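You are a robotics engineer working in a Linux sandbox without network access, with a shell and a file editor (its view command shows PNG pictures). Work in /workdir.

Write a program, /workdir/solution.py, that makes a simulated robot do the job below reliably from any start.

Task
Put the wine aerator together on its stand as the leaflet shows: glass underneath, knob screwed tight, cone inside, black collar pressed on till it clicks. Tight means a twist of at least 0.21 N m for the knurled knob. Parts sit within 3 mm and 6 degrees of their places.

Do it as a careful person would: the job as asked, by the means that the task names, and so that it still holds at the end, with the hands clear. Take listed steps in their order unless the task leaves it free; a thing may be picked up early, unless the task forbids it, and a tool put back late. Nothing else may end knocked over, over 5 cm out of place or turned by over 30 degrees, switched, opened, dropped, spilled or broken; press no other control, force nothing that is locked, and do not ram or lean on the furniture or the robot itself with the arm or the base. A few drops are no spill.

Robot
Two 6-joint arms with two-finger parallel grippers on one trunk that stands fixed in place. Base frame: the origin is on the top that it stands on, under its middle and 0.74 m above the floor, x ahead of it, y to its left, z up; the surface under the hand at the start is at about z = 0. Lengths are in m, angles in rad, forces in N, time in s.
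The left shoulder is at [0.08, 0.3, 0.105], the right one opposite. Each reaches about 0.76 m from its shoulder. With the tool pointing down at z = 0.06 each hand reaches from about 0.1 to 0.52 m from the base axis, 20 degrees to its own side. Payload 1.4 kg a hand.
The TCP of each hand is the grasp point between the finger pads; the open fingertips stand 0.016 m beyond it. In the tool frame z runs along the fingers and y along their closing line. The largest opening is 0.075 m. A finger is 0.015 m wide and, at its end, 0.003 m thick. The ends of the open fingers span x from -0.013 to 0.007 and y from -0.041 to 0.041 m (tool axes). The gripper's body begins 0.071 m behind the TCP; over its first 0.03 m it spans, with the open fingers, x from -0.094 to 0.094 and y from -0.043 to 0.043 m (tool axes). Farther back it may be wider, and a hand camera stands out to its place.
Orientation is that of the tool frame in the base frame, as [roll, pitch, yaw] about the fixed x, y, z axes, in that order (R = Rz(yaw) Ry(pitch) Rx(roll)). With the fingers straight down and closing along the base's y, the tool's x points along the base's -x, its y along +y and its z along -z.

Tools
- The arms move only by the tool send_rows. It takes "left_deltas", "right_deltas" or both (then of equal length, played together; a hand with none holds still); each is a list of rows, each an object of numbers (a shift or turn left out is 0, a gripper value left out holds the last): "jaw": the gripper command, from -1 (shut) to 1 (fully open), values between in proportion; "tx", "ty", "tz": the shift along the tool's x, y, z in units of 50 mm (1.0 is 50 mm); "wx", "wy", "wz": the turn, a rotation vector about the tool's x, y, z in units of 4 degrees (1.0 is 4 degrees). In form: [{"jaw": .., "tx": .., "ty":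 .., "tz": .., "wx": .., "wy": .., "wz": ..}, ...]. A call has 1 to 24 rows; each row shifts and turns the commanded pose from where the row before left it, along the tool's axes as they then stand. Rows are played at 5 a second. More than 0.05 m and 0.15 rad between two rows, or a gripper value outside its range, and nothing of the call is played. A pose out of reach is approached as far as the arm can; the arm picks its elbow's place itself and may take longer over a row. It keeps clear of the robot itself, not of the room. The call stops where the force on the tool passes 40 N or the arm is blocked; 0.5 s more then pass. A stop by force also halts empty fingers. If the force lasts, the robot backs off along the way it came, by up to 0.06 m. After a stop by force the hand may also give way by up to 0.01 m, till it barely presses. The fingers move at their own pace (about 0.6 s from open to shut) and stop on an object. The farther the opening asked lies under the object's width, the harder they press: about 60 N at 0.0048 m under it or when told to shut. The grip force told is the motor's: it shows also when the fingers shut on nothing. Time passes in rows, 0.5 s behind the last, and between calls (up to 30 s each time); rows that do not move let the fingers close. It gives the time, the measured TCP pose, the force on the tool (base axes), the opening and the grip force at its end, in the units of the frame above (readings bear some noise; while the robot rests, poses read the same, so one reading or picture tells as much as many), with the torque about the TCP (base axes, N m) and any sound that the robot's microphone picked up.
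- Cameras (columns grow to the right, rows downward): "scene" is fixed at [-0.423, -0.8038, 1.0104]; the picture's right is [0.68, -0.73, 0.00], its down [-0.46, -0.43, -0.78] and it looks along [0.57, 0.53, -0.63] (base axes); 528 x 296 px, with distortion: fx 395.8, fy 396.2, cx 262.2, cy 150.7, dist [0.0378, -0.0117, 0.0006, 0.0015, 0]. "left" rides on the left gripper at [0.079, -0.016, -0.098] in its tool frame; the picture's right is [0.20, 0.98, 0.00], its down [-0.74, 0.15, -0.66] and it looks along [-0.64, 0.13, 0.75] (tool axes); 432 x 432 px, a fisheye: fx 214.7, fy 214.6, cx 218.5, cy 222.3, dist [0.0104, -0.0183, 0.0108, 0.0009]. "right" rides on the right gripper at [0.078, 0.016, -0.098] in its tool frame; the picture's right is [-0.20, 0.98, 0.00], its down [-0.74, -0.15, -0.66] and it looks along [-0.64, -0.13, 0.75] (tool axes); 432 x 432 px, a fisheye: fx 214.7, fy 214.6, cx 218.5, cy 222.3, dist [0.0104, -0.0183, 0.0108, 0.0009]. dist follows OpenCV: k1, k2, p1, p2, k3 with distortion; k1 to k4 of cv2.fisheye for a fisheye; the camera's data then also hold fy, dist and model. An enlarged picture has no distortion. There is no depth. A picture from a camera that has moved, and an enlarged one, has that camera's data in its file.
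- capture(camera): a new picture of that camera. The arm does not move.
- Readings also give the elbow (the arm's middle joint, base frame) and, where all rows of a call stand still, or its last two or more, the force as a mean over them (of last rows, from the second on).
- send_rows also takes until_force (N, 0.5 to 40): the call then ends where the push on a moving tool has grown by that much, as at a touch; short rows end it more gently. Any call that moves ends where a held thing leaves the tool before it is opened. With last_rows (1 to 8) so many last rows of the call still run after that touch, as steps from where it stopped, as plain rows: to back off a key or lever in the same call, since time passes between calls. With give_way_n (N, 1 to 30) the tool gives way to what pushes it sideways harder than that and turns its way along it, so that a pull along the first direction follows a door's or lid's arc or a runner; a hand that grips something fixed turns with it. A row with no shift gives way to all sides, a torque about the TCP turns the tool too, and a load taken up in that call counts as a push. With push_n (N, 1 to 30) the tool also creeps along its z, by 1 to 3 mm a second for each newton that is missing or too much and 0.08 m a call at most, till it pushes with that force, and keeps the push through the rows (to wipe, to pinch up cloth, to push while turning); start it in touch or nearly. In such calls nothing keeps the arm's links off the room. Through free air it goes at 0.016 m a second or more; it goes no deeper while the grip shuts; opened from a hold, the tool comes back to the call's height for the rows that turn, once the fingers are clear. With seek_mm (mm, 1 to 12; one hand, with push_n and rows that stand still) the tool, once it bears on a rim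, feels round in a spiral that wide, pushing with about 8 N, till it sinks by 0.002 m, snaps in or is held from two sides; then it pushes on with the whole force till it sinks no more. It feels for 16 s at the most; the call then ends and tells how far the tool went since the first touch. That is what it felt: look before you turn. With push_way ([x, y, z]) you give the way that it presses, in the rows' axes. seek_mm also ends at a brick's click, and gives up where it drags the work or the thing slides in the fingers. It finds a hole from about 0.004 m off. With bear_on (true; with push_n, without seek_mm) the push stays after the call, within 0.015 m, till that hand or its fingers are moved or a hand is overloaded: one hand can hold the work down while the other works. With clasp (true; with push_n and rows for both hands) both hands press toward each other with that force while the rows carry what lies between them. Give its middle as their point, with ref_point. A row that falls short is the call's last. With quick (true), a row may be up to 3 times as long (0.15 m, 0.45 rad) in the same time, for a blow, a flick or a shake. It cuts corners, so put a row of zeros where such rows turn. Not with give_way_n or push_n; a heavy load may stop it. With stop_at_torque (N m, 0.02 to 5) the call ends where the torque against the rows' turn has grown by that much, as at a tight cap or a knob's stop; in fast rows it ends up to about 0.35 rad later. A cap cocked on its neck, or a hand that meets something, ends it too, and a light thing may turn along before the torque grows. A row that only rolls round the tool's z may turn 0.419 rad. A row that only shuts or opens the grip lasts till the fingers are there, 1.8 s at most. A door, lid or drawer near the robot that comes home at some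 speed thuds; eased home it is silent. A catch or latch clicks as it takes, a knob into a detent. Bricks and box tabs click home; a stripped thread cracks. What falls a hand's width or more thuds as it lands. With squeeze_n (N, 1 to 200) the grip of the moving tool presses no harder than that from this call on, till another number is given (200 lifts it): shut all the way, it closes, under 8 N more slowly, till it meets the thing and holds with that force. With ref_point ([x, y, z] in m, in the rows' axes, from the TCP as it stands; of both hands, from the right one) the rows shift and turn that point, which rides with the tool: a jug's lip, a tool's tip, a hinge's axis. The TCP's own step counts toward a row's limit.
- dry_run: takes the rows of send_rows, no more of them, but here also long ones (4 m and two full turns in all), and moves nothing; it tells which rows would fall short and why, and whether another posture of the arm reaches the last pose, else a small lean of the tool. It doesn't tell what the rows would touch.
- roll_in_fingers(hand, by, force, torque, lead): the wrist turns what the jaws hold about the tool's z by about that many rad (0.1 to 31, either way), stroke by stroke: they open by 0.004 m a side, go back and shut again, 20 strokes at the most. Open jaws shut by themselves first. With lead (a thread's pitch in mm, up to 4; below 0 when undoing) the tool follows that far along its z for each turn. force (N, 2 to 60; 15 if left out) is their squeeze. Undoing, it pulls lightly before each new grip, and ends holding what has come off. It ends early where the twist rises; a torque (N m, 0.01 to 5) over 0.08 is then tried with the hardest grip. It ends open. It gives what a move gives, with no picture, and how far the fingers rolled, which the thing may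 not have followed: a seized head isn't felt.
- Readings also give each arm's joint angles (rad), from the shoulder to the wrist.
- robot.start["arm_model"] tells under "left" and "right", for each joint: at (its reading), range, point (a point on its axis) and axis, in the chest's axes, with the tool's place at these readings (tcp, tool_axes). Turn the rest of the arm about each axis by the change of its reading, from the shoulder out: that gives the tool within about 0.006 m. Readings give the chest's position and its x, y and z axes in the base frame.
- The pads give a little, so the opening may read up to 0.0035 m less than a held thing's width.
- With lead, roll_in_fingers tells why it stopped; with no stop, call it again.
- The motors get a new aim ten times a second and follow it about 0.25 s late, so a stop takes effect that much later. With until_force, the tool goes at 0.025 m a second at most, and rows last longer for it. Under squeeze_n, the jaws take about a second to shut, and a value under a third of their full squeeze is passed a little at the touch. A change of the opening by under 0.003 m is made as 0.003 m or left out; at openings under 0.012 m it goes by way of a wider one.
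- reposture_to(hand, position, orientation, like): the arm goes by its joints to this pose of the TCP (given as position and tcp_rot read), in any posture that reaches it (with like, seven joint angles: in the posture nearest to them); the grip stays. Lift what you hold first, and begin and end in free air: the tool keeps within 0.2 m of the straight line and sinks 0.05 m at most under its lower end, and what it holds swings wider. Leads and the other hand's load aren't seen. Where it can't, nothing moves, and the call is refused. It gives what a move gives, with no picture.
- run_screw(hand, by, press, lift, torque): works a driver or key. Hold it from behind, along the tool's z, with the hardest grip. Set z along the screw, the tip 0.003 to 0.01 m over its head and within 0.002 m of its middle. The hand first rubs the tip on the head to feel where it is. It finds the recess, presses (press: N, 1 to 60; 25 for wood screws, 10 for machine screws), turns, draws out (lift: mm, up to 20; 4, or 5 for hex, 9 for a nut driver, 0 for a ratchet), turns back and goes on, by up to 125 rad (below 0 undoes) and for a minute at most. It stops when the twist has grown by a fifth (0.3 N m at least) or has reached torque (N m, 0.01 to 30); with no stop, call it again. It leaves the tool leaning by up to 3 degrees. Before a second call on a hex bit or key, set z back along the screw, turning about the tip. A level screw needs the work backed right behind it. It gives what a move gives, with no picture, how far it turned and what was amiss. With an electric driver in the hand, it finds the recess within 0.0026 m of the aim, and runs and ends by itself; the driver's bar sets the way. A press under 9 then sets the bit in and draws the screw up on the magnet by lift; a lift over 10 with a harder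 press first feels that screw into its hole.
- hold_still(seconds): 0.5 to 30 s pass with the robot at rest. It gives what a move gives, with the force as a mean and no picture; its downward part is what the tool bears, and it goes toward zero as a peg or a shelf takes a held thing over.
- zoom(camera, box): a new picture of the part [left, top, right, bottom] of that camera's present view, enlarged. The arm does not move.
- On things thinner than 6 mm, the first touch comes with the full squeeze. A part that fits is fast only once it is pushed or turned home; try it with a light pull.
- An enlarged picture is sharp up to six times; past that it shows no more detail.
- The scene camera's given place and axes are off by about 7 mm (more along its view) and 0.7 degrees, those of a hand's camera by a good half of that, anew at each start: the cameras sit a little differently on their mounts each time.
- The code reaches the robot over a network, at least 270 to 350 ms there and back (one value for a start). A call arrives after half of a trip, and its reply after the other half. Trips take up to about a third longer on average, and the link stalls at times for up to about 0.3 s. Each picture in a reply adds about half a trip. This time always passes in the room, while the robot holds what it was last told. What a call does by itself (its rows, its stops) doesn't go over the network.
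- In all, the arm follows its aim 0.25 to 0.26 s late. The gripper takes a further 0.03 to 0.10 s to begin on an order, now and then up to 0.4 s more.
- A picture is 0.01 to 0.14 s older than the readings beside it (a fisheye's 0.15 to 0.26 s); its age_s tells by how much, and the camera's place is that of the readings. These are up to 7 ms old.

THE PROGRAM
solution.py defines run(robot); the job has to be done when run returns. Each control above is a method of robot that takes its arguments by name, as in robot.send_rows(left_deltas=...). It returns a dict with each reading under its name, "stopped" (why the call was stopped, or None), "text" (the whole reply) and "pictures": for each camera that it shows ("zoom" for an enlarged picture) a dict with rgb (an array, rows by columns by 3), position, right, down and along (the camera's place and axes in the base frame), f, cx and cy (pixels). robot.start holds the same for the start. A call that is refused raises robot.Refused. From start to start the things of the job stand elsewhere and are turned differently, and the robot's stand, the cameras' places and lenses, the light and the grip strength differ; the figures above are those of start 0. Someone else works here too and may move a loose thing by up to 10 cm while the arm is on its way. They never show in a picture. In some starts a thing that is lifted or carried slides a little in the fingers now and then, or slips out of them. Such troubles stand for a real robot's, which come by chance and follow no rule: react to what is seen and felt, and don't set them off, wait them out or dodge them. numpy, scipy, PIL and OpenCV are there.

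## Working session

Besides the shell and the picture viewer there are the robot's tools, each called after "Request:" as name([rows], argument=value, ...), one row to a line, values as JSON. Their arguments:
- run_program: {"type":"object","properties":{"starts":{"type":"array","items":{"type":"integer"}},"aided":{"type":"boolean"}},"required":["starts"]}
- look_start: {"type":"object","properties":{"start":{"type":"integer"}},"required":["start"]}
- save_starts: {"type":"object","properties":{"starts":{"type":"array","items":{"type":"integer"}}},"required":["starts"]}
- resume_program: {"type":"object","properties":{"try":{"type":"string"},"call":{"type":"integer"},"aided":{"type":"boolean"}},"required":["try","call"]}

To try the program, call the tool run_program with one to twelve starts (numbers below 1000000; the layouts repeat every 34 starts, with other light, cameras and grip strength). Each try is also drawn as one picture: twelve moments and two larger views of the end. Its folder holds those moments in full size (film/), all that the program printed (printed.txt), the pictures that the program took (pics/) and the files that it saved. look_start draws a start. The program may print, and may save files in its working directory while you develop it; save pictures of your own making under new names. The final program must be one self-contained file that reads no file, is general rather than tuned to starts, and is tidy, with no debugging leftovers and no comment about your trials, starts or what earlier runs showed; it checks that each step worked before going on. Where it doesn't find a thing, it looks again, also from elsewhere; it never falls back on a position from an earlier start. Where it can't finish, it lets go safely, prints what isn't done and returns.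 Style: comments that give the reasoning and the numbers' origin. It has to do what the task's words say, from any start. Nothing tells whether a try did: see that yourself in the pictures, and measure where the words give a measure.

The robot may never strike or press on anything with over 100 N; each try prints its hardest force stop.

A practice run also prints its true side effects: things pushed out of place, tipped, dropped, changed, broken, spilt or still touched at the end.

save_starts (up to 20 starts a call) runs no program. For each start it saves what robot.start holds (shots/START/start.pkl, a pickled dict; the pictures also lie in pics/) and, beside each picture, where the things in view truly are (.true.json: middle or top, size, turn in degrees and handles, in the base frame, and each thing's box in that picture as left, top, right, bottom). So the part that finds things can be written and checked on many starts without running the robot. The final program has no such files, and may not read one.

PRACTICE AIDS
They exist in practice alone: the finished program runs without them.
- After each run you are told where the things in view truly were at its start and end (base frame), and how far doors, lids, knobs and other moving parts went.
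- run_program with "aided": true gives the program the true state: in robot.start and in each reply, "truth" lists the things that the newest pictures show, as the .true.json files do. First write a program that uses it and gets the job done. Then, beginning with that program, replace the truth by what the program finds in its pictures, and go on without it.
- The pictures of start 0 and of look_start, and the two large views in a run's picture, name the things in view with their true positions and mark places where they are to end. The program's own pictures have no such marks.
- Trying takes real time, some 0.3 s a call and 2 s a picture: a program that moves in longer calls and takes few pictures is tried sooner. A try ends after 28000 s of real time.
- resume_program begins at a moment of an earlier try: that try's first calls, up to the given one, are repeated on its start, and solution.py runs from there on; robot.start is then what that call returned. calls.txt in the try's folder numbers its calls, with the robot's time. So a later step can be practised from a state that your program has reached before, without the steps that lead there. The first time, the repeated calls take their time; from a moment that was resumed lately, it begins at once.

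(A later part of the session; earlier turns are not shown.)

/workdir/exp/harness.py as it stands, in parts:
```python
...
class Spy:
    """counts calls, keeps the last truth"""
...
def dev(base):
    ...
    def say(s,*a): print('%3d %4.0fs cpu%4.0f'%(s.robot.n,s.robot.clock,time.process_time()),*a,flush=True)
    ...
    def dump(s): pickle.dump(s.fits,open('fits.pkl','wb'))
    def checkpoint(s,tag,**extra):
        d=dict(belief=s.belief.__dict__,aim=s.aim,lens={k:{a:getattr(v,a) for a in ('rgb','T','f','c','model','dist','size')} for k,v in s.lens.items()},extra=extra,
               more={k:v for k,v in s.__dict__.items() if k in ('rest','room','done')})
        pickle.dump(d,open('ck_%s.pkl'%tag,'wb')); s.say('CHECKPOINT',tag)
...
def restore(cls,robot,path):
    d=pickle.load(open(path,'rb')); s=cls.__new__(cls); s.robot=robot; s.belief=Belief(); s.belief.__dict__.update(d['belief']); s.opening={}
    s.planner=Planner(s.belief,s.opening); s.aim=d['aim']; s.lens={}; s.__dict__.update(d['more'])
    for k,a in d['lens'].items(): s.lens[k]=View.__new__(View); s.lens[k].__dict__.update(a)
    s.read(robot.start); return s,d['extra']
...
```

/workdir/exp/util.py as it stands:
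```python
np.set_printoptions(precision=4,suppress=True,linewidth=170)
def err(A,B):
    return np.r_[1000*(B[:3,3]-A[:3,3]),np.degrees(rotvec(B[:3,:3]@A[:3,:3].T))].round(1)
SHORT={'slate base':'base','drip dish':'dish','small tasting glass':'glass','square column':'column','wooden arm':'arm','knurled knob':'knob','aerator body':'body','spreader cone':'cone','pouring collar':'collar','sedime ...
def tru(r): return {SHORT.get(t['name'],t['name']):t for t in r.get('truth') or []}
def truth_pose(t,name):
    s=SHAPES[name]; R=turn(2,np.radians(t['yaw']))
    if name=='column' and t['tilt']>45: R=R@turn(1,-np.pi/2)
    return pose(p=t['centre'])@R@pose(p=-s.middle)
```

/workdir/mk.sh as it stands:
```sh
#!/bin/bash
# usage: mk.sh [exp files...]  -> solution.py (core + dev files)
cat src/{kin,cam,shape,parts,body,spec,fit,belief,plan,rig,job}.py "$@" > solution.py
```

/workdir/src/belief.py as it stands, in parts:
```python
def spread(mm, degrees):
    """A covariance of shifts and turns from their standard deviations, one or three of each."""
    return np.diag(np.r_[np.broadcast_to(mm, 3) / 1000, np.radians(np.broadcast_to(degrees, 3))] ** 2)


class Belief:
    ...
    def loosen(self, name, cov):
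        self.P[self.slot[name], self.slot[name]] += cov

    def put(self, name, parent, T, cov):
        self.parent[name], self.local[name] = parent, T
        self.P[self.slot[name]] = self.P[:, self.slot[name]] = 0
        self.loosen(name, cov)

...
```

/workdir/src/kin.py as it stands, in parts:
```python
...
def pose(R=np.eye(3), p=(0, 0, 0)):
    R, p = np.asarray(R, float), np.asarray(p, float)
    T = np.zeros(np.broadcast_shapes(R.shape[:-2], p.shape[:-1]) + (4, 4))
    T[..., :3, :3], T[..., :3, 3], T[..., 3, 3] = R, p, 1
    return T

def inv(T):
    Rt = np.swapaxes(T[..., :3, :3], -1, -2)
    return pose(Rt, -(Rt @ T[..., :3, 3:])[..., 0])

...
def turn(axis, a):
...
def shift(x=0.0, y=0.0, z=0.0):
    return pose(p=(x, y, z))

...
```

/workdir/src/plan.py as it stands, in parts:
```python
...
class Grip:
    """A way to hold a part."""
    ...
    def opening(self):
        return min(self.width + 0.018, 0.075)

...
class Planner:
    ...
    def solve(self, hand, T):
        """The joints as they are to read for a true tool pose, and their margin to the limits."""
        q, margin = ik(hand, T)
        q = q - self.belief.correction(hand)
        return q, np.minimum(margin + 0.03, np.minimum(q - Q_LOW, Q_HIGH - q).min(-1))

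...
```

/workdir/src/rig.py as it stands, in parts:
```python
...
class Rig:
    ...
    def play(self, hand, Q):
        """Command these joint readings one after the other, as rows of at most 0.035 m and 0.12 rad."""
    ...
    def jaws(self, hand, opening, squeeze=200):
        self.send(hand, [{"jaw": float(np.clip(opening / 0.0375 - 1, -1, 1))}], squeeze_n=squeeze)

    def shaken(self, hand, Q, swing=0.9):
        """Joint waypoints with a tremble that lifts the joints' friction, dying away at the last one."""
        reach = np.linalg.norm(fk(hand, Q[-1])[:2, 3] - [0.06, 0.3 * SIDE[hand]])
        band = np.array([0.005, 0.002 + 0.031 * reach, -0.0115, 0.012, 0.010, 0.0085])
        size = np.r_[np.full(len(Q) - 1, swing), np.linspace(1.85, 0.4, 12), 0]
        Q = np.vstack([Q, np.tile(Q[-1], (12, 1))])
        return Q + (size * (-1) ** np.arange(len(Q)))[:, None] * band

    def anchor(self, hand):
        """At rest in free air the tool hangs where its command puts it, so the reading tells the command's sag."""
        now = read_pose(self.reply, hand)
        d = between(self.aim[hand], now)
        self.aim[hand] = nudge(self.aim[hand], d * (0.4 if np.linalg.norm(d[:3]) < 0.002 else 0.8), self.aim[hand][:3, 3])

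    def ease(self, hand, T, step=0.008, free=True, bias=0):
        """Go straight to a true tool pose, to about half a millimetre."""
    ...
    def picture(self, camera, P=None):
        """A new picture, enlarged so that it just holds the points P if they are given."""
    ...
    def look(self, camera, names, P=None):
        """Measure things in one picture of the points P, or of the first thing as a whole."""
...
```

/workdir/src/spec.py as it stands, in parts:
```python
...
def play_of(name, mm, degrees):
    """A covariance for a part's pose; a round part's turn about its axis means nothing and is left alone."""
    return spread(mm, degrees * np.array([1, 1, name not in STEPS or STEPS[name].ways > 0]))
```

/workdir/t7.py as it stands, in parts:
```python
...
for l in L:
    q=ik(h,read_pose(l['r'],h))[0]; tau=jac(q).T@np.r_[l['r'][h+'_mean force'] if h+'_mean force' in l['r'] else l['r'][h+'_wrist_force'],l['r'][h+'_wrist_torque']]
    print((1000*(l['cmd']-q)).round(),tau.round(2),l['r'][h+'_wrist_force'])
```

Request:
resume_program(try="017_start28", call=158, aided=true)

```text
start 28: the program ran to its end; ended at 593 s after 81 calls; force stops 0; side effects: aer knob is still touched; picture: runs/020_start28/film.png
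truly, at the start (base frame, m): slate base middle [0.362, 0.028, 0.03], turned -68.0 degrees; drip dish middle [0.19, 0.147, 0.009], turned -47.0 degrees; small tasting glass middle [0.18, -0.438, 0.037], turned 60.0 degrees; square column middle [0.314, 0.246, 0.01], turned 71.0 degrees; wooden arm middle [0.421, 0.303, 0.008], turned 72.0 degrees; aerator body middle [0.393, -0.257, 0.043], turned 165.0 degrees; spreader cone middle [0.489, -0.156, 0.023], turned 64.0 degrees; sediment sieve middle [0.205, -0.312, 0.012], turned -83.0 degrees; knurled knob middle [0.176, -0.039, 0.011], turned 99.0 degrees; pouring collar middle [0.249, -0.217, 0.022], turned -96.0 degrees; wine aerator leaflet middle [0.622, 0.249, 0.133], turned -93.0 degrees
truly, at the end (base frame, m): slate base middle [0.362, 0.028, 0.03], turned -68.0 degrees; drip dish middle [0.377, -0.008, 0.029], turned -47.0 degrees; small tasting glass middle [0.38, -0.007, 0.061], turned -178.0 degrees; square column middle [0.343, 0.075, 0.1], turned -68.0 degrees; wooden arm middle [0.362, 0.029, 0.157], turned -68.0 degrees; aerator body middle [0.393, -0.257, 0.043], turned 165.0 degrees; spreader cone middle [0.489, -0.156, 0.023], turned 64.0 degrees; knurled knob middle [0.343, 0.075, 0.183], turned 177.0 degrees; pouring collar middle [0.249, -0.217, 0.022], turned -96.0 degrees; wine aerator leaflet middle [0.622, 0.249, 0.133], turned -93.0 degrees
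6]
      fit36 right knob q=0.38 m=0.1 n=502 move [-0.7  0.3 -0.2  0.   0.1  0.1] vs truth [-4.  7. -2.]
      fit37 right column q=0.27 m=1.2 n=108 move [-0.6  0.6 -0.4  0.2  0.6 -0.2] vs truth [-4.  7. -2.]
      fit38 right arm q=0.55 m=4.1 n=531 move [-0.8  0.3  0.2 -0.   0.2 -0. ] vs truth [-2.  8. -2.]
 60  542s cpu   7 back cmd 42 151.6 is [ -0.4  -0.3 153.2] 42.0 F [-0.2, -0.7, -1.1] T [0.01, -0.01, 0.0] 0.0462
 63  551s cpu   7 turn cmd -42 149.6 is [  0.5  -0.1 153.4] -41.9 F [-0.6, -1.8, -1.0] T [0.0, -0.01, 0.01] 0.0313
      truth [('knob', [0.343, 0.075, 0.183], -100.0, 0), ('base', [0.362, 0.028, 0.03], -68.0, 0), ('arm', [0.361, 0.029, 0.157], -68.0, 2)]
      fit39 right knob q=0.40 m=0.1 n=501 move [-0.4  0.1  0.  -0.3 -0.1  0.1] vs truth [-3.  7. -2.]
      fit40 right column q=0.28 m=0.5 n=119 move [ 0.1  0.8  0.1  0.5  0.1 -0.2] vs truth [-4.  7. -2.]
      fit41 right arm q=0.36 m=0.6 n=383 move [ 0.1  0.2  0.1 -0.1 -0.2  0.1] vs truth [-1.  8. -2.]
      knob [ -0.3332   0.     151.3629]
      fit42 right knob q=0.45 m=0.1 n=502 move [ 0.  -0.3 -0.4  0.   0.2 -0. ] vs truth [-3.  7. -2.]
      fit43 right column q=0.28 m=1.0 n=105 move [-0.5  0.6 -0.4  0.2  0.5 -0.1] vs truth [-4.  7. -2.]
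      fit44 right arm q=0.56 m=2.8 n=528 move [-0.7  0.2  0.2  0.1  0.2  0. ] vs truth [-2.  8. -2.]
 70  566s cpu   8 back cmd 42 151.4 is [ -0.3  -0.2 152.5] 42.2 F [-1.9, -2.6, -2.1] T [0.02, -0.03, 0.03] 0.0462
 73  576s cpu   9 turn cmd -42 149.4 is [  0.2   0.3 151.6] -41.8 F [-0.2, -1.0, 0.3] T [-0.02, -0.02, 0.03] 0.0313
      truth [('knob', [0.343, 0.074, 0.183], 177.0, 0), ('base', [0.362, 0.028, 0.03], -68.0, 0), ('arm', [0.361, 0.029, 0.157], -68.0, 2)]
      fit45 right knob q=0.45 m=0.2 n=497 move [-0.1 -0.2  0.7 -0.3 -0.1  0. ] vs truth [-3.  8. -1.]
      fit46 right column q=0.28 m=0.6 n=120 move [ 0.2  0.7  0.1  0.4  0.2 -0.2] vs truth [-3.  7. -2.]
      fit47 right arm q=0.36 m=0.3 n=388 move [ 0.   0.1  0.1 -0.  -0.1  0. ] vs truth [-2.  8. -2.]
      knob [ -0.3238  -0.012  151.0988]
      fit48 right knob q=0.41 m=0.1 n=505 move [-0.4 -0.1 -0.2  0.1  0.2  0. ] vs truth [-3.  8. -3.]
      fit49 right column q=0.26 m=0.4 n=114 move [-0.2  0.2 -0.2  0.2  0.2 -0.1] vs truth [-4.  7. -2.]
      fit50 right arm q=0.54 m=0.8 n=538 move [-0.2  0.3  0.1  0.1  0.1  0.2] vs truth [-2.  8. -2.]
 80  591s cpu  10 back cmd 42 151.1 is [ -0.4  -0.2 152.2] 42.0 F [3.0, 1.9, 1.8] T [-0.01, 0.0, -0.03] 0.0462
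 81  593s cpu  10 CHECKPOINT k8
```

```bash
cd /workdir && grep -v "fit[0-9]" runs/020_start28/printed.txt | cut -c1-200 | head -24
```

```text
  3  402s cpu   1 turn cmd -42 150.7 is [  0.1  -0.2 154.5] -41.7 F [0.4, 2.4, 1.4] T [-0.05, 0.03, 0.06] 0.0311
      truth [('knob', [0.343, 0.075, 0.185], 42.0, 0), ('base', [0.362, 0.028, 0.03], -68.0, 0), ('arm', [0.362, 0.029, 0.157], -68.0, 2)]
      knob [  0.0323   0.0779 152.9936]
 10  417s cpu   1 back cmd 42 153.0 is [ -0.1   0.6 154.7] 42.2 F [2.2, 1.7, 1.4] T [-0.03, 0.03, 0.0] 0.0459
 13  426s cpu   1 turn cmd -42 151.0 is [  1.3   0.8 156.6] -41.7 F [2.1, 3.8, 5.4] T [-0.07, 0.08, 0.01] 0.0313
      truth [('knob', [0.343, 0.075, 0.185], -41.0, 0), ('base', [0.362, 0.028, 0.03], -68.0, 0), ('arm', [0.361, 0.029, 0.157], -68.0, 2)]
      knob [ -0.2191   0.0622 152.6768]
 20  442s cpu   2 back cmd 42 152.7 is [  0.4  -0.5 151. ] 41.9 F [-4.8, -3.9, -4.8] T [0.07, -0.03, 0.01] 0.0462
 23  451s cpu   3 turn cmd -42 150.7 is [  0.5   0.7 152.7] -41.9 F [-0.2, 0.0, 0.6] T [-0.03, 0.05, -0.01] 0.0313
      truth [('knob', [0.343, 0.075, 0.184], -125.0, 0), ('base', [0.362, 0.028, 0.03], -68.0, 0), ('arm', [0.361, 0.029, 0.157], -69.0, 2)]
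      knob [ -0.2547   0.0801 152.361 ]
 30  466s cpu   4 back cmd 42 152.4 is [ -0.6   0.6 152.7] 42.2 F [2.0, 1.8, 2.4] T [0.0, -0.01, -0.03] 0.0462
 33  476s cpu   4 turn cmd -42 150.4 is [  1.3   0.6 152.8] -42.0 F [-1.1, -5.1, -5.4] T [0.02, -0.1, 0.01] 0.0313
      truth [('knob', [0.343, 0.075, 0.184], 151.0, 0), ('base', [0.362, 0.028, 0.03], -68.0, 0), ('arm', [0.361, 0.029, 0.157], -68.0, 2)]
      knob [ -0.2712   0.0372 152.1322]
 40  492s cpu   5 back cmd 42 152.1 is [ -0.1  -0.2 152. ] 41.9 F [1.7, 1.0, 1.2] T [0.0, 0.04, -0.03] 0.0462
 43  501s cpu   5 turn cmd -42 150.1 is [  1.3  -0.2 152.3] -42.0 F [-0.5, -1.2, -0.3] T [0.0, -0.01, 0.0] 0.0311
      truth [('knob', [0.343, 0.075, 0.184], 67.0, 0), ('base', [0.362, 0.028, 0.03], -68.0, 0), ('arm', [0.362, 0.029, 0.157], -68.0, 2)]
      knob [ -0.2949   0.0308 151.8944]
 50  516s cpu   6 back cmd 42 151.9 is [  0.1   0.4 151.3] 42.0 F [2.6, 2.3, 2.2] T [0.0, 0.01, -0.03] 0.0462
 53  526s cpu   6 turn cmd -42 149.9 is [  0.   -0.7 151.6] -41.8 F [-2.7, -4.6, -5.3] T [0.05, -0.09, 0.03] 0.0313
      truth [('knob', [0.343, 0.075, 0.183], -16.0, 0), ('base', [0.362, 0.028, 0.03], -68.0, 0), ('arm', [0.361, 0.029, 0.157], -68.0, 2)]
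      knob [ -0.3036   0.0299 151.6116]
 60  542s cpu   7 back cmd 42 151.6 is [ -0.4  -0.3 153.2] 42.0 F [-0.2, -0.7, -1.1] T [0.01, -0.01, 0.0] 0.0462
```

```bash
cd /workdir && cat > exp/e10.py <<'E'
def run(robot):
    j,ex=restore(dev(Job),Spy(robot),'/workdir/runs/020_start28/ck_k8.pkl')
    j.note=lambda *a:None
    try:
        b=j.belief; p=j.planner; grip=Grip(**ex['grip']); h=grip.hand; mid=ex['mid']; z=ex['z']
        hold=grip.tool
        def at(a,z): return b.pose('column')@shift(z=z)@turn(2,mid+a)@hold
        def state(tag,a,z):
            r=j.reply; K=inv(b.pose('column'))@b.pose(h)@inv(hold)
            j.say(tag,'cmd',round(np.degrees(a)),round(z*1000,1),'is',(K[:3,3]*1000).round(1),round(np.degrees((np.arctan2(K[1,0],K[0,0])-mid+np.pi)%(2*np.pi)-np.pi),1),'F',r[h+'_wrist_force'],'T',r[h+'_wrist_torque'],j.opening[h])
            return K
        def truth():
            j.picture('scene'); t=j.robot.truth
            print('      truth',[(n,t[n]['centre'],t[n]['yaw'],t[n]['tilt']) for n in ('knob','base','arm')])
        S=np.radians(42)
        for k in range(14):
            Q=np.array([p.solve(h,at(a,z-.001))[0] for a in np.linspace(S,-S,15)[1:]])
            j.play(h,j.shaken(h,Q)[:18]); K=state('turn',-S,z-.001)
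            j.jaws(h,.046)
            z-=.00125*84/360
            if k%4==1:
                truth(); b.put('knob','column',shift(z=z),play_of('knob',np.array([.5,.5,1]),1)); j.look(h,['knob','column','arm']); print('      knob',b.local['knob'][:3,3]*1000)
                z=b.local['knob'][2,3]
            Q=np.array([p.solve(h,at(a,z))[0] for a in np.linspace(-S,S,13)[1:]])
            j.play(h,j.shaken(h,Q)); j.anchor(h); state('back',S,z)
            j.jaws(h,0,30)
        truth()
        j.checkpoint('k22',grip=grip.__dict__,mid=mid,z=z)
    except Exception: traceback.print_exc()
    j.dump()
E
./mk.sh exp/util.py exp/harness.py exp/e10.py; tail -1 runs/020_start28/calls.txt
```

```text
239 592.9 s send_rows
```

Request:
resume_program(try="020_start28", call=239, aided=true)

```text
start 28: the program ran to its end; ended at 827 s after 79 calls; force stops 0; side effects: aer knob is still touched; picture: runs/021_start28/film.png
truly, at the start (base frame, m): slate base middle [0.362, 0.028, 0.03], turned -68.0 degrees; drip dish middle [0.19, 0.147, 0.009], turned -47.0 degrees; small tasting glass middle [0.18, -0.438, 0.037], turned 60.0 degrees; square column middle [0.314, 0.246, 0.01], turned 71.0 degrees; wooden arm middle [0.421, 0.303, 0.008], turned 72.0 degrees; aerator body middle [0.393, -0.257, 0.043], turned 165.0 degrees; spreader cone middle [0.489, -0.156, 0.023], turned 64.0 degrees; sediment sieve middle [0.205, -0.312, 0.012], turned -83.0 degrees; knurled knob middle [0.176, -0.039, 0.011], turned 99.0 degrees; pouring collar middle [0.249, -0.217, 0.022], turned -96.0 degrees; wine aerator leaflet middle [0.622, 0.249, 0.133], turned -93.0 degrees
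truly, at the end (base frame, m): slate base middle [0.361, 0.028, 0.03], turned -67.0 degrees; drip dish middle [0.377, -0.008, 0.029], turned -47.0 degrees; small tasting glass middle [0.38, -0.007, 0.061], turned -178.0 degrees; square column middle [0.342, 0.075, 0.1], turned -67.0 degrees; wooden arm middle [0.362, 0.029, 0.157], turned -67.0 degrees; aerator body middle [0.393, -0.257, 0.043], turned 165.0 degrees; spreader cone middle [0.489, -0.156, 0.023], turned 64.0 degrees; knurled knob middle [0.343, 0.075, 0.179], turned 92.0 degrees; pouring collar middle [0.249, -0.217, 0.022], turned -96.0 degrees; wine aerator leaflet middle [0.622, 0.249, 0.133], turned -93.0 degrees
 [ -0.23     0.0786 149.2368]
 33  692s cpu   2 back cmd 42 149.2 is [ -0.2  -1.3 151. ] 42.2 F [-0.4, -0.3, -0.2] T [-0.02, 0.02, -0.01] 0.0462
 35  699s cpu   2 turn cmd -42 148.2 is [  1.   -0.4 151.1] -41.6 F [1.8, 6.4, 3.8] T [-0.12, -0.02, -0.02] 0.0313
 38  708s cpu   2 back cmd 42 148.9 is [  0.9   0.6 147.6] 42.0 F [-4.6, -3.5, -4.9] T [0.0, -0.05, -0.03] 0.0462
 40  715s cpu   2 turn cmd -42 147.9 is [  0.4  -1.5 148.6] -41.4 F [2.5, 6.8, 4.5] T [-0.09, 0.1, -0.04] 0.0313
 43  725s cpu   2 back cmd 42 148.7 is [  0.7   0.9 149. ] 41.8 F [-3.4, -2.7, -2.2] T [0.01, -0.03, -0.04] 0.0462
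 45  732s cpu   2 turn cmd -42 147.7 is [  0.9  -0.7 148.2] -41.6 F [4.2, 9.0, 4.5] T [-0.14, 0.08, 0.06] 0.0313
 48  742s cpu   2 back cmd 42 148.4 is [ -0.1  -0.1 148.6] 42.1 F [-3.2, -3.5, -3.1] T [0.02, 0.0, 0.03] 0.0462
 50  749s cpu   2 turn cmd -42 147.4 is [  0.6  -0.9 150.5] -41.5 F [3.4, 8.1, 4.8] T [-0.19, 0.0, -0.03] 0.0313
      truth [('knob', [0.343, 0.075, 0.18], 65.0, 0), ('base', [0.362, 0.028, 0.03], -68.0, 0), ('arm', [0.362, 0.029, 0.157], -68.0, 2)]
      knob [ -0.1893   0.0938 148.0832]
 55  760s cpu   3 back cmd 42 148.1 is [  0.2   0.1 148.3] 42.0 F [-2.6, -1.9, -1.4] T [0.02, 0.0, -0.04] 0.0462
 57  766s cpu   3 turn cmd -42 147.1 is [  1.2  -0.4 148.7] -41.5 F [-1.5, -4.4, -3.7] T [-0.02, -0.09, 0.01] 0.0313
 60  775s cpu   3 back cmd 42 147.8 is [  0.8  -0.3 148.7] 42.0 F [-1.5, -2.8, -1.3] T [-0.02, -0.02, 0.02] 0.0462
 62  782s cpu   3 turn cmd -42 146.8 is [  1.   -1.  149.5] -41.6 F [0.2, 0.8, -0.2] T [0.0, -0.03, -0.01] 0.0313
 65  791s cpu   3 back cmd 42 147.5 is [  0.5   0.7 146.7] 42.1 F [-1.7, -0.7, -0.9] T [0.01, -0.01, 0.01] 0.0462
 67  798s cpu   3 turn cmd -42 146.5 is [  1.   -0.2 147. ] -41.9 F [-0.5, 1.3, -0.9] T [0.08, -0.05, -0.02] 0.0313
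 70  807s cpu   3 back cmd 42 147.2 is [ -0.2   0.8 148.4] 41.9 F [-4.2, -4.1, -4.3] T [0.03, -0.05, 0.01] 0.0462
 72  814s cpu   3 turn cmd -42 146.2 is [  1.3   0.4 148.8] -41.6 F [1.4, 3.3, 1.7] T [-0.07, -0.01, -0.01] 0.0313
      truth [('knob', [0.342, 0.074, 0.179], 91.0, 0), ('base', [0.361, 0.028, 0.03], -67.0, 0), ('arm', [0.361, 0.029, 0.157], -68.0, 2)]
      knob [ -0.1563   0.0592 147.0496]
 77  824s cpu   3 back cmd 42 147.0 is [  0.   -0.5 147.8] 42.1 F [-2.4, -2.6, -3.0] T [0.03, -0.05, 0.0] 0.0462
      truth [('knob', [0.343, 0.075, 0.179], 92.0, 0), ('base', [0.361, 0.028, 0.03], -67.0, 0), ('arm', [0.362, 0.029, 0.157], -67.0, 2)]
 79  826s cpu   3 CHECKPOINT k22
```

```bash
cd /workdir && cat > exp/e10.py <<'E'
def run(robot):
    j,ex=restore(dev(Job),Spy(robot),'/workdir/runs/021_start28/ck_k22.pkl')
    j.note=lambda *a:None
    try:
        b=j.belief; p=j.planner; grip=Grip(**ex['grip']); h=grip.hand; mid=ex['mid']; z=ex['z']
        hold=grip.tool
        def at(a,z): return b.pose('column')@shift(z=z)@turn(2,mid+a)@hold
        def state(tag,a,z):
            r=j.reply; K=inv(b.pose('column'))@b.pose(h)@inv(hold)
            j.picture('scene'); t=j.robot.truth
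            j.say(tag,round(np.degrees(a)),'is',(K[:3,3]*1000).round(1),round(np.degrees((np.arctan2(K[1,0],K[0,0])-mid+np.pi)%(2*np.pi)-np.pi),1),'F',r[h+'_wrist_force'],'T',r[h+'_wrist_torque'],'knob',t['knob']['centre'][2],t['knob']['yaw'],'base',t['base']['centre'][:2],t['base']['yaw'],'arm',t['arm']['tilt'])
            return K
        S=np.radians(42); stop=False
        for k in range(6):
            A=np.linspace(S,-S,7)
            for a0,a1 in zip(A,A[1:]):
                Q=np.array([p.solve(h,at(a,z-.001))[0] for a in np.linspace(a0,a1,4)[1:]])
                j.play(h,j.shaken(h,Q)); K=state('turn',a1,z-.001)
                if abs(j.robot.truth['base']['yaw']+67)>12: stop=True; break
            if stop: break
            j.jaws(h,.046)
            b.put('knob','column',shift(z=z),play_of('knob',np.array([.5,.5,1]),1)); j.look(h,['knob','column','arm']); print('      knob',b.local['knob'][:3,3]*1000)
            z=b.local['knob'][2,3]
            Q=np.array([p.solve(h,at(a,z))[0] for a in np.linspace(-S,S,13)[1:]])
            j.play(h,j.shaken(h,Q)); j.anchor(h)
            j.jaws(h,0,30); j.checkpoint('k%d'%(23+k),grip=grip.__dict__,mid=mid,z=z)
    except Exception: traceback.print_exc()
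    j.dump()
E
./mk.sh exp/util.py exp/harness.py exp/e10.py; tail -1 runs/021_start28/calls.txt
```

```text
318 826.5 s capture
```

Request:
resume_program(try="021_start28", call=318, aided=true)

```text
start 28: the program ran to its end; ended at 1053 s after 102 calls; force stops 0; side effects: aer knob is still touched; picture: runs/022_start28/film.png
truly, at the start (base frame, m): slate base middle [0.362, 0.028, 0.03], turned -68.0 degrees; drip dish middle [0.19, 0.147, 0.009], turned -47.0 degrees; small tasting glass middle [0.18, -0.438, 0.037], turned 60.0 degrees; square column middle [0.314, 0.246, 0.01], turned 71.0 degrees; wooden arm middle [0.421, 0.303, 0.008], turned 72.0 degrees; aerator body middle [0.393, -0.257, 0.043], turned 165.0 degrees; spreader cone middle [0.489, -0.156, 0.023], turned 64.0 degrees; sediment sieve middle [0.205, -0.312, 0.012], turned -83.0 degrees; knurled knob middle [0.176, -0.039, 0.011], turned 99.0 degrees; pouring collar middle [0.249, -0.217, 0.022], turned -96.0 degrees; wine aerator leaflet middle [0.622, 0.249, 0.133], turned -93.0 degrees
truly, at the end (base frame, m): slate base middle [0.361, 0.028, 0.03], turned -68.0 degrees; drip dish middle [0.377, -0.008, 0.029], turned -47.0 degrees; small tasting glass middle [0.379, -0.007, 0.061], turned -178.0 degrees; square column middle [0.342, 0.074, 0.1], turned -68.0 degrees; wooden arm middle [0.36, 0.029, 0.158], turned -68.0 degrees; aerator body middle [0.393, -0.257, 0.043], turned 165.0 degrees; spreader cone middle [0.489, -0.156, 0.023], turned 64.0 degrees; knurled knob middle [0.342, 0.074, 0.177], turned 11.0 degrees; pouring collar middle [0.249, -0.217, 0.022], turned -96.0 degrees; wine aerator leaflet middle [0.622, 0.249, 0.133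], turned -93.0 degrees
 0 is [  0.2  -0.1 147.5] -0.1 F [0.1, 1.3, 0.5] T [-0.03, 0.01, 0.05] knob 0.178 159.0 base [0.361, 0.028] -67.0 arm 1
 59  957s cpu   3 turn -14 is [ -0.1  -0.6 147.6] -14.0 F [2.7, 4.8, 1.9] T [-0.05, 0.01, 0.02] knob 0.178 145.0 base [0.361, 0.028] -67.0 arm 1
 61  961s cpu   3 turn -28 is [  1.    0.5 147.7] -28.1 F [0.2, 0.8, 1.1] T [-0.08, -0.07, -0.02] knob 0.178 131.0 base [0.361, 0.028] -67.0 arm 1
 63  965s cpu   3 turn -42 is [  0.3  -0.3 148. ] -42.0 F [1.7, -0.3, 1.3] T [-0.06, 0.03, 0.05] knob 0.178 117.0 base [0.361, 0.028] -67.0 arm 0
      knob [  0.0879  -0.0097 146.1648]
 68  977s cpu   3 CHECKPOINT k26
 70  981s cpu   3 turn 28 is [ -0.4  -0.2 147.2] 28.0 F [-1.7, -1.6, -0.4] T [-0.01, -0.03, 0.03] knob 0.178 104.0 base [0.361, 0.028] -67.0 arm 0
 72  986s cpu   3 turn 14 is [ -0.4   0.3 146.6] 14.0 F [-1.4, -1.8, -0.2] T [0.06, -0.05, -0.03] knob 0.178 90.0 base [0.361, 0.028] -67.0 arm 0
 74  990s cpu   3 turn 0 is [  0.5  -0.2 146.6] 0.9 F [1.6, 1.3, 2.1] T [-0.02, 0.03, 0.2] knob 0.177 79.0 base [0.361, 0.028] -67.0 arm 0
 76  994s cpu   3 turn -14 is [  0.2   0.7 146.6] -12.6 F [0.0, -0.4, 1.5] T [0.02, 0.13, 0.28] knob 0.177 74.0 base [0.361, 0.028] -67.0 arm 0
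 78  999s cpu   3 turn -28 is [ -0.5   4.1 146.6] -27.1 F [1.2, -0.9, 0.1] T [0.04, 0.03, 0.17] knob 0.177 73.0 base [0.361, 0.028] -68.0 arm 0
 80 1003s cpu   3 turn -42 is [  0.5   4.2 147.5] -41.1 F [0.9, -2.0, -1.4] T [0.01, 0.01, 0.24] knob 0.177 73.0 base [0.361, 0.028] -68.0 arm 0
      knob [  0.154    0.0382 146.0429]
 85 1015s cpu   4 CHECKPOINT k27
 87 1019s cpu   4 turn 28 is [ -1.1   1.4 143.1] 28.4 F [1.4, 1.3, -0.7] T [-0.03, 0.08, 0.15] knob 0.177 68.0 base [0.361, 0.028] -68.0 arm 0
 89 1023s cpu   4 turn 14 is [ -1.5   2.1 142.4] 14.5 F [0.8, 0.4, -1.9] T [0.04, 0.09, 0.13] knob 0.177 57.0 base [0.361, 0.028] -68.0 arm 0
 91 1027s cpu   4 turn 0 is [ -1.5   2.8 142.3] 0.4 F [0.4, -1.0, -2.7] T [0.06, 0.05, 0.13] knob 0.177 43.0 base [0.361, 0.028] -68.0 arm 0
 93 1032s cpu   4 turn -14 is [ -0.5   2.6 142.2] -13.5 F [3.0, 3.5, 2.3] T [-0.02, 0.17, 0.17] knob 0.177 30.0 base [0.361, 0.028] -68.0 arm 0
 95 1036s cpu   4 turn -28 is [  0.5   2.6 141.9] -27.4 F [2.3, -0.8, -0.2] T [0.06, 0.04, 0.23] knob 0.177 19.0 base [0.361, 0.028] -68.0 arm 0
 97 1040s cpu   4 turn -42 is [  1.    1.7 142.2] -41.6 F [3.9, 4.2, 2.2] T [0.06, 0.14, 0.21] knob 0.177 10.0 base [0.361, 0.028] -68.0 arm 0
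      knob [  0.117    0.0537 146.1578]
102 1053s cpu   4 CHECKPOINT k28
```

```bash
cd /workdir && cut -c1-190 runs/022_start28/printed.txt | grep -n -i "TEXT\|knob \[\|CHECK"; tail -3 runs/022_start28/calls.txt; ls runs/022_start28 runs/022_start28/pics | head -30
```

```text
7:      knob [ -0.2185   0.043  146.9475]
8: 17  864s cpu   1 CHECKPOINT k23
15:      knob [ -0.1776   0.0215 146.4298]
16: 34  902s cpu   2 CHECKPOINT k24
23:      knob [ -0.0849   0.0103 146.3564]
24: 51  940s cpu   2 CHECKPOINT k25
31:      knob [  0.0879  -0.0097 146.1648]
32: 68  977s cpu   3 CHECKPOINT k26
39:      knob [  0.154    0.0382 146.0429]
40: 85 1015s cpu   4 CHECKPOINT k27
47:      knob [  0.117    0.0537 146.1578]
48:102 1053s cpu   4 CHECKPOINT k28
418 1049.2 s send_rows
419 1051.2 s send_rows
420 1052.8 s send_rows
runs/022_start28:
calls.txt
ck_k23.pkl
ck_k24.pkl
ck_k25.pkl
ck_k26.pkl
ck_k27.pkl
ck_k28.pkl
film
film.png
fits.pkl
pics
printed.txt
solution.py

runs/022_start28/pics:
370_scene.json
370_scene.png
372_scene.json
372_scene.png
374_scene.json
374_scene.png
376_scene.json
376_scene.png
378_scene.json
378_scene.png
380_scene.json
380_scene.png
382_scene.json
382_scene.png
```

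View /workdir/runs/022_start28/film.png

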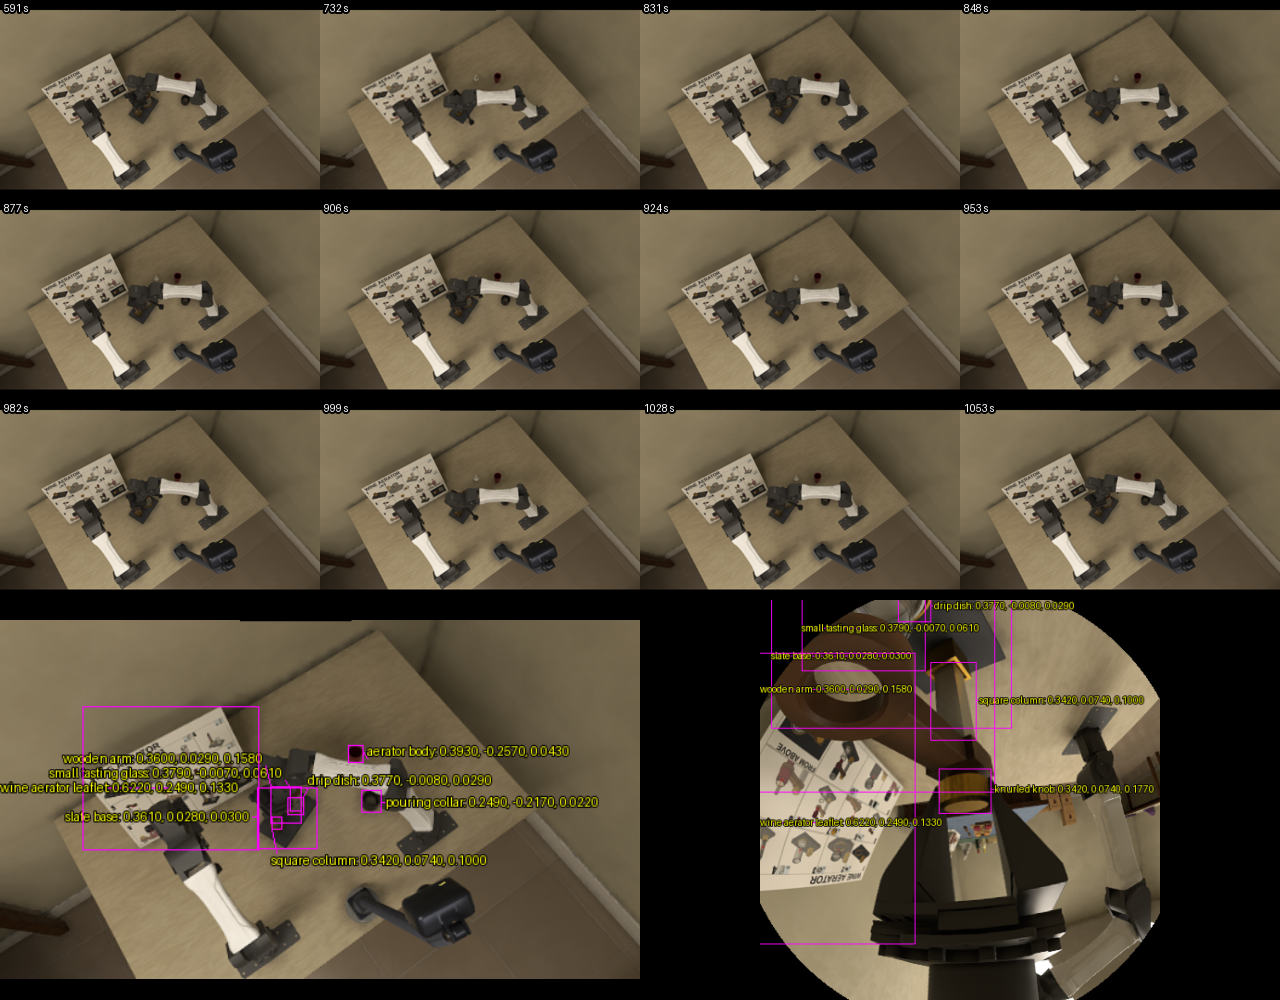

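```bash
cd /workdir
cat > exp/e10.py <<'E'
def run(robot):
    j,ex=restore(dev(Job),Spy(robot),'/workdir/runs/022_start28/ck_k26.pkl')
    j.note=lambda *a:None
    try:
        b=j.belief; p=j.planner; grip=Grip(**ex['grip']); h=grip.hand; mid=ex['mid']; z=ex['z']
        hold=grip.tool
        def at(a,z): return b.pose('column')@shift(z=z)@turn(2,mid+a)@hold
        def state(tag,a,z):
            r=j.reply; K=inv(b.pose('column'))@b.pose(h)@inv(hold)
            j.picture('scene'); t=j.robot.truth
            print(round(np.degrees(a)),(K[:3,3]*1000).round(1),round(np.degrees((np.arctan2(K[1,0],K[0,0])-mid+np.pi)%(2*np.pi)-np.pi),1),'T',r[h+'_wrist_torque'][2],r[h+'_grasp_force'],'knob',t['knob']['yaw'],'base',t['base']['centre'][:2],t['base']['yaw'])
            return K
        S=np.radians(42); stop=False
        for k in range(4):
            j.jaws(h,0,200)
            A=np.linspace(S,-S,11)
            for a0,a1 in zip(A,A[1:]):
                Q=np.array([p.solve(h,at(a,z))[0] for a in np.linspace(a0,a1,4)[1:]])
                j.play(h,j.shaken(h,Q)[[0,1,8,9,10,11,12,13,14]]); K=state('turn',a1,z)
                if abs(j.robot.truth['base']['yaw']+67)>15: stop=True; break
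            if stop: break
            j.jaws(h,.046)
            b.put('knob','column',shift(z=z),play_of('knob',np.array([.5,.5,1]),1)); b.loosen('base',spread(np.array([2,2,0]),np.array([0,0,3]))); j.look(h,['arm','knob','column']); print('      knob',b.local['knob'][:3,3]*1000)
            z=b.local['knob'][2,3]
            Q=np.array([p.solve(h,at(a,z))[0] for a in np.linspace(-S,S,13)[1:]])
            j.play(h,j.shaken(h,Q)); j.anchor(h); j.look(h,['knob','column','arm']); j.ease(h,at(S,z))
            j.checkpoint('t%d'%k,grip=grip.__dict__,mid=mid,z=z)
    except Exception: traceback.print_exc()
    j.dump()
E
./mk.sh exp/util.py exp/harness.py exp/e10.py
```

```text
(no output)
```

Request:
resume_program(try="022_start28", call=386, aided=true)

```text
start 28: the program ran to its end; ended at 1052 s after 44 calls; force stops 0; side effects: aer knob is still touched; picture: runs/023_start28/film.png
truly, at the start (base frame, m): slate base middle [0.362, 0.028, 0.03], turned -68.0 degrees; drip dish middle [0.19, 0.147, 0.009], turned -47.0 degrees; small tasting glass middle [0.18, -0.438, 0.037], turned 60.0 degrees; square column middle [0.314, 0.246, 0.01], turned 71.0 degrees; wooden arm middle [0.421, 0.303, 0.008], turned 72.0 degrees; aerator body middle [0.393, -0.257, 0.043], turned 165.0 degrees; spreader cone middle [0.489, -0.156, 0.023], turned 64.0 degrees; sediment sieve middle [0.205, -0.312, 0.012], turned -83.0 degrees; knurled knob middle [0.176, -0.039, 0.011], turned 99.0 degrees; pouring collar middle [0.249, -0.217, 0.022], turned -96.0 degrees; wine aerator leaflet middle [0.622, 0.249, 0.133], turned -93.0 degrees
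truly, at the end (base frame, m): slate base middle [0.345, 0.015, 0.03], turned -84.0 degrees; drip dish middle [0.35, -0.025, 0.029], turned -63.0 degrees; small tasting glass middle [0.353, -0.024, 0.061], turned 167.0 degrees; square column middle [0.34, 0.065, 0.1], turned -85.0 degrees; wooden arm middle [0.344, 0.016, 0.158], turned -85.0 degrees; aerator body middle [0.393, -0.257, 0.043], turned 165.0 degrees; spreader cone middle [0.489, -0.156, 0.023], turned 64.0 degrees; knurled knob middle [0.34, 0.065, 0.178], turned 48.0 degrees; pouring collar middle [0.249, -0.217, 0.022], turned -96.0 degrees; wine aerator leaflet middle [0.622, 0.249, 0.133], turned -93.0 degrees
34 [  0.1  -0.6 147.4] 33.8 T 0.04 48.4 knob 110.0 base [0.361, 0.028] -67.0
25 [ -0.8   0.1 147.4] 25.4 T 0.07 48.8 knob 101.0 base [0.361, 0.028] -67.0
17 [ -0.6   0.2 147.1] 17.2 T 0.08 49.2 knob 93.0 base [0.361, 0.028] -67.0
8 [ -0.3  -0.  146.7] 9.2 T 0.18 48.8 knob 85.0 base [0.361, 0.028] -67.0
0 [ -0.2  -0.1 146.7] 1.5 T 0.27 48.7 knob 78.0 base [0.361, 0.028] -67.0
-8 [ -0.   -0.8 146.5] -5.8 T 0.5 48.8 knob 73.0 base [0.361, 0.028] -67.0
-17 [  0.3  -0.6 146.8] -14.3 T 0.43 49.2 knob 70.0 base [0.361, 0.028] -68.0
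-25 [  0.7  -1.9 146.6] -22.7 T 0.44 49.0 knob 67.0 base [0.359, 0.027] -70.0
-34 [  0.5   0.7 146.9] -31.4 T 0.38 49.2 knob 66.0 base [0.359, 0.027] -70.0
-42 [  0.7  -0.9 147.2] -40.0 T 0.42 49.1 knob 66.0 base [0.359, 0.027] -70.0
      knob [  0.3601  -0.0483 145.6753]
 27 1025s cpu   2 CHECKPOINT t0
34 [ -0.9   0.6 144.7] 35.8 T 0.42 49.9 knob 65.0 base [0.359, 0.027] -70.0
25 [ -2.5   1.4 144.6] 27.7 T 0.41 50.3 knob 65.0 base [0.359, 0.027] -70.0
17 [ -2.2   2.6 144. ] 19.1 T 0.43 49.0 knob 64.0 base [0.359, 0.027] -70.0
8 [ -2.    2.7 143.7] 11.0 T 0.42 49.3 knob 64.0 base [0.359, 0.026] -70.0
0 [ -1.6   2.8 143.6] 2.5 T 0.5 49.9 knob 63.0 base [0.359, 0.026] -70.0
-8 [  0.5   2.9 143.5] -6.7 T 0.38 50.4 knob 58.0 base [0.355, 0.022] -74.0
-17 [  3.1   2.  143.3] -15.2 T 0.41 50.3 knob 54.0 base [0.351, 0.018] -79.0
-25 [  6.2   0.9 143.3] -24.3 T 0.38 49.2 knob 48.0 base [0.345, 0.015] -84.0
```

```bash
cd /workdir && sed -i 's#ck_k26#ck_k28#; s#for k in range(4):#for k in range(2):#' exp/e10.py && ./mk.sh exp/util.py exp/harness.py exp/e10.py
```

```text
(no output)
```

Request:
resume_program(try="022_start28", call=420, aided=true)

```text
start 28: the program ran to its end; ended at 1083 s after 19 calls; force stops 0; side effects: aer knob is still touched; picture: runs/024_start28/film.png
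truly, at the start (base frame, m): slate base middle [0.362, 0.028, 0.03], turned -68.0 degrees; drip dish middle [0.19, 0.147, 0.009], turned -47.0 degrees; small tasting glass middle [0.18, -0.438, 0.037], turned 60.0 degrees; square column middle [0.314, 0.246, 0.01], turned 71.0 degrees; wooden arm middle [0.421, 0.303, 0.008], turned 72.0 degrees; aerator body middle [0.393, -0.257, 0.043], turned 165.0 degrees; spreader cone middle [0.489, -0.156, 0.023], turned 64.0 degrees; sediment sieve middle [0.205, -0.312, 0.012], turned -83.0 degrees; knurled knob middle [0.176, -0.039, 0.011], turned 99.0 degrees; pouring collar middle [0.249, -0.217, 0.022], turned -96.0 degrees; wine aerator leaflet middle [0.622, 0.249, 0.133], turned -93.0 degrees
truly, at the end (base frame, m): slate base middle [0.341, 0.013, 0.03], turned -88.0 degrees; drip dish middle [0.343, -0.027, 0.029], turned -67.0 degrees; small tasting glass middle [0.346, -0.027, 0.061], turned 163.0 degrees; square column middle [0.338, 0.064, 0.1], turned -88.0 degrees; wooden arm middle [0.339, 0.015, 0.159], turned -89.0 degrees; aerator body middle [0.393, -0.257, 0.043], turned 165.0 degrees; spreader cone middle [0.489, -0.156, 0.023], turned 64.0 degrees; knurled knob middle [0.338, 0.065, 0.178], turned -9.0 degrees; pouring collar middle [0.249, -0.217, 0.022], turned -96.0 degrees; wine aerator leaflet middle [0.622, 0.249, 0.133], turned -93.0 degrees
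34 [ -2.3   0.2 146.2] 36.0 T 0.59 48.9 knob 10.0 base [0.361, 0.028] -68.0
25 [ -3.7   2.3 146.3] 27.7 T 0.58 49.0 knob 10.0 base [0.361, 0.028] -68.0
17 [ -3.9   4.1 145.9] 19.4 T 0.54 48.7 knob 10.0 base [0.361, 0.028] -68.0
8 [ -3.2   3.9 145.6] 10.8 T 0.51 49.3 knob 9.0 base [0.361, 0.028] -68.0
0 [ -2.2   3.6 145.2] 2.2 T 0.54 49.4 knob 9.0 base [0.36, 0.027] -69.0
-8 [ -0.3   3.7 144.7] -6.3 T 0.52 49.0 knob 7.0 base [0.359, 0.026] -70.0
-17 [  1.    3.9 144.8] -15.1 T 0.52 48.6 knob 5.0 base [0.357, 0.024] -72.0
-25 [  4.6   1.3 144.8] -23.8 T 0.49 48.5 knob -1.0 base [0.351, 0.018] -79.0
-34 [  7.9  -2.5 145.1] -32.8 T 0.39 48.9 knob -9.0 base [0.341, 0.013] -87.0
```

```bash
cd /workdir && cat > exp/e10.py <<'E'
def run(robot):
    j,ex=restore(dev(Job),Spy(robot),'/workdir/runs/022_start28/ck_k28.pkl')
    j.note=lambda *a:None
    try:
        b=j.belief; p=j.planner; grip=Grip(**ex['grip']); h=grip.hand; mid=ex['mid']; z=ex['z']
        hold=grip.tool
        def at(a,z): return b.pose('column')@shift(z=z)@turn(2,mid+a)@hold
        def state(tag,a,z):
            r=j.reply; K=inv(b.pose('column'))@b.pose(h)@inv(hold)
            j.picture('scene'); t=j.robot.truth
            print(round(np.degrees(a)),(K[:3,3]*1000).round().astype(int),round(np.degrees((np.arctan2(K[1,0],K[0,0])-mid+np.pi)%(2*np.pi)-np.pi),1),'T',r[h+'_wrist_torque'][2],'knob',t['knob']['yaw']-t['base']['yaw']-67,'base',t['base']['yaw'])
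            return K
        S=np.radians(42); now=S
        for a0,a1 in ((-S,S),(-S,S),(S,-S),(S,-S),(S,-S)):
            j.jaws(h,.046)
            b.loosen('base',spread(np.array([2,2,0]),np.array([0,0,3]))); j.look(h,['arm','knob','column'])
            Q=np.array([p.solve(h,at(a,z))[0] for a in np.linspace(now,a0,13)[1:]])
            j.play(h,j.shaken(h,Q)); j.anchor(h); j.look(h,['knob','column','arm']); j.ease(h,at(a0,z))
            j.jaws(h,0,200); print('--')
            A=np.linspace(a0,a1,8); y0=j.robot.truth['base']['yaw']
            for u,now in zip(A,A[1:]):
                Q=np.array([p.solve(h,at(a,z))[0] for a in np.linspace(u,now,4)[1:]])
                j.play(h,j.shaken(h,Q)[[0,1,8,9,10,11,12,13,14]]); K=state('turn',now,z)
                if abs(j.robot.truth['base']['yaw']-y0)>4: break
    except Exception: traceback.print_exc()
    j.dump()
E
./mk.sh exp/util.py exp/harness.py exp/e10.py
```

```text
(no output)
```

Request:
resume_program(try="022_start28", call=420, aided=true)

```text
start 28: the program ran to its end; ended at 1217 s after 91 calls; force stops 0; side effects: aer knob is still touched; picture: runs/025_start28/film.png
truly, at the start (base frame, m): slate base middle [0.362, 0.028, 0.03], turned -68.0 degrees; drip dish middle [0.19, 0.147, 0.009], turned -47.0 degrees; small tasting glass middle [0.18, -0.438, 0.037], turned 60.0 degrees; square column middle [0.314, 0.246, 0.01], turned 71.0 degrees; wooden arm middle [0.421, 0.303, 0.008], turned 72.0 degrees; aerator body middle [0.393, -0.257, 0.043], turned 165.0 degrees; spreader cone middle [0.489, -0.156, 0.023], turned 64.0 degrees; sediment sieve middle [0.205, -0.312, 0.012], turned -83.0 degrees; knurled knob middle [0.176, -0.039, 0.011], turned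 99.0 degrees; pouring collar middle [0.249, -0.217, 0.022], turned -96.0 degrees; wine aerator leaflet middle [0.622, 0.249, 0.133], turned -93.0 degrees
truly, at the end (base frame, m): slate base middle [0.339, -0.007, 0.03], turned -85.0 degrees; drip dish middle [0.342, -0.046, 0.029], turned -64.0 degrees; small tasting glass middle [0.345, -0.045, 0.061], turned 165.0 degrees; square column middle [0.334, 0.043, 0.1], turned -86.0 degrees; wooden arm middle [0.337, -0.006, 0.158], turned -87.0 degrees; aerator body middle [0.393, -0.257, 0.043], turned 165.0 degrees; spreader cone middle [0.489, -0.156, 0.023], turned 64.0 degrees; sediment sieve middle [0.205, -0.312, 0.012], turned -83.0 degrees; knurled knob middle [0.334, 0.043, 0.177], turned 2.0 degrees; pouring collar middle [0.249, -0.217, 0.022], turned -96.0 degrees; wine aerator leaflet middle [0.622, 0.249, 0.133], turned -93.0 degrees
--
-30 [  1   2 145] -32.9 T -0.49 knob 14.0 base -68.0
-18 [ -1   3 146] -21.1 T -0.43 knob 14.0 base -68.0
-6 [  0   0 146] -8.8 T -0.42 knob 15.0 base -68.0
6 [ -1   1 146] 2.6 T -0.56 knob 16.0 base -67.0
18 [ -1   0 147] 14.9 T -0.49 knob 16.0 base -66.0
30 [  1  -2 147] 27.1 T -0.52 knob 16.0 base -65.0
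42 [  0  -4 148] 40.0 T -0.38 knob 17.0 base -63.0
--
-30 [  0   2 148] -32.9 T -0.39 knob 18.0 base -63.0
-18 [ -1   4 148] -21.1 T -0.34 knob 19.0 base -63.0
-6 [ -1   5 148] -8.9 T -0.28 knob 19.0 base -63.0
6 [ -1   3 149] 2.9 T -0.51 knob 21.0 base -63.0
18 [ -1   1 149] 15.2 T -0.45 knob 22.0 base -63.0
30 [  0   0 149] 27.4 T -0.38 knob 22.0 base -62.0
42 [  5  -3 150] 39.7 T -0.41 knob 23.0 base -54.0
--
30 [  0  -1 147] 32.3 T 0.59 knob 20.0 base -54.0
18 [ -2  -1 146] 21.0 T 0.63 knob 20.0 base -54.0
6 [ -2   2 145] 8.6 T 0.53 knob 20.0 base -54.0
-6 [ -2   4 145] -2.9 T 0.53 knob 20.0 base -55.0
-18 [  1   3 144] -16.3 T 0.45 knob 20.0 base -61.0
--
30 [ -2   0 143] 32.8 T 0.48 knob 20.0 base -61.0
18 [ -3   2 143] 20.8 T 0.53 knob 20.0 base -61.0
6 [ -3   4 142] 8.8 T 0.45 knob 20.0 base -61.0
-6 [ -1   3 142] -3.2 T 0.5 knob 20.0 base -62.0
-18 [  4   1 142] -16.6 T 0.45 knob 21.0 base -73.0
--
30 [ -2   1 146] 32.3 T 0.54 knob 20.0 base -73.0
18 [ -4   3 145] 20.9 T 0.53 knob 20.0 base -73.0
6 [ -4   5 145] 9.1 T 0.55 knob 20.0 base -73.0
-6 [ -3   6 145] -3.3 T 0.54 knob 19.0 base -75.0
-18 [  3   3 145] -16.5 T 0.45 knob 20.0 base -85.0
```

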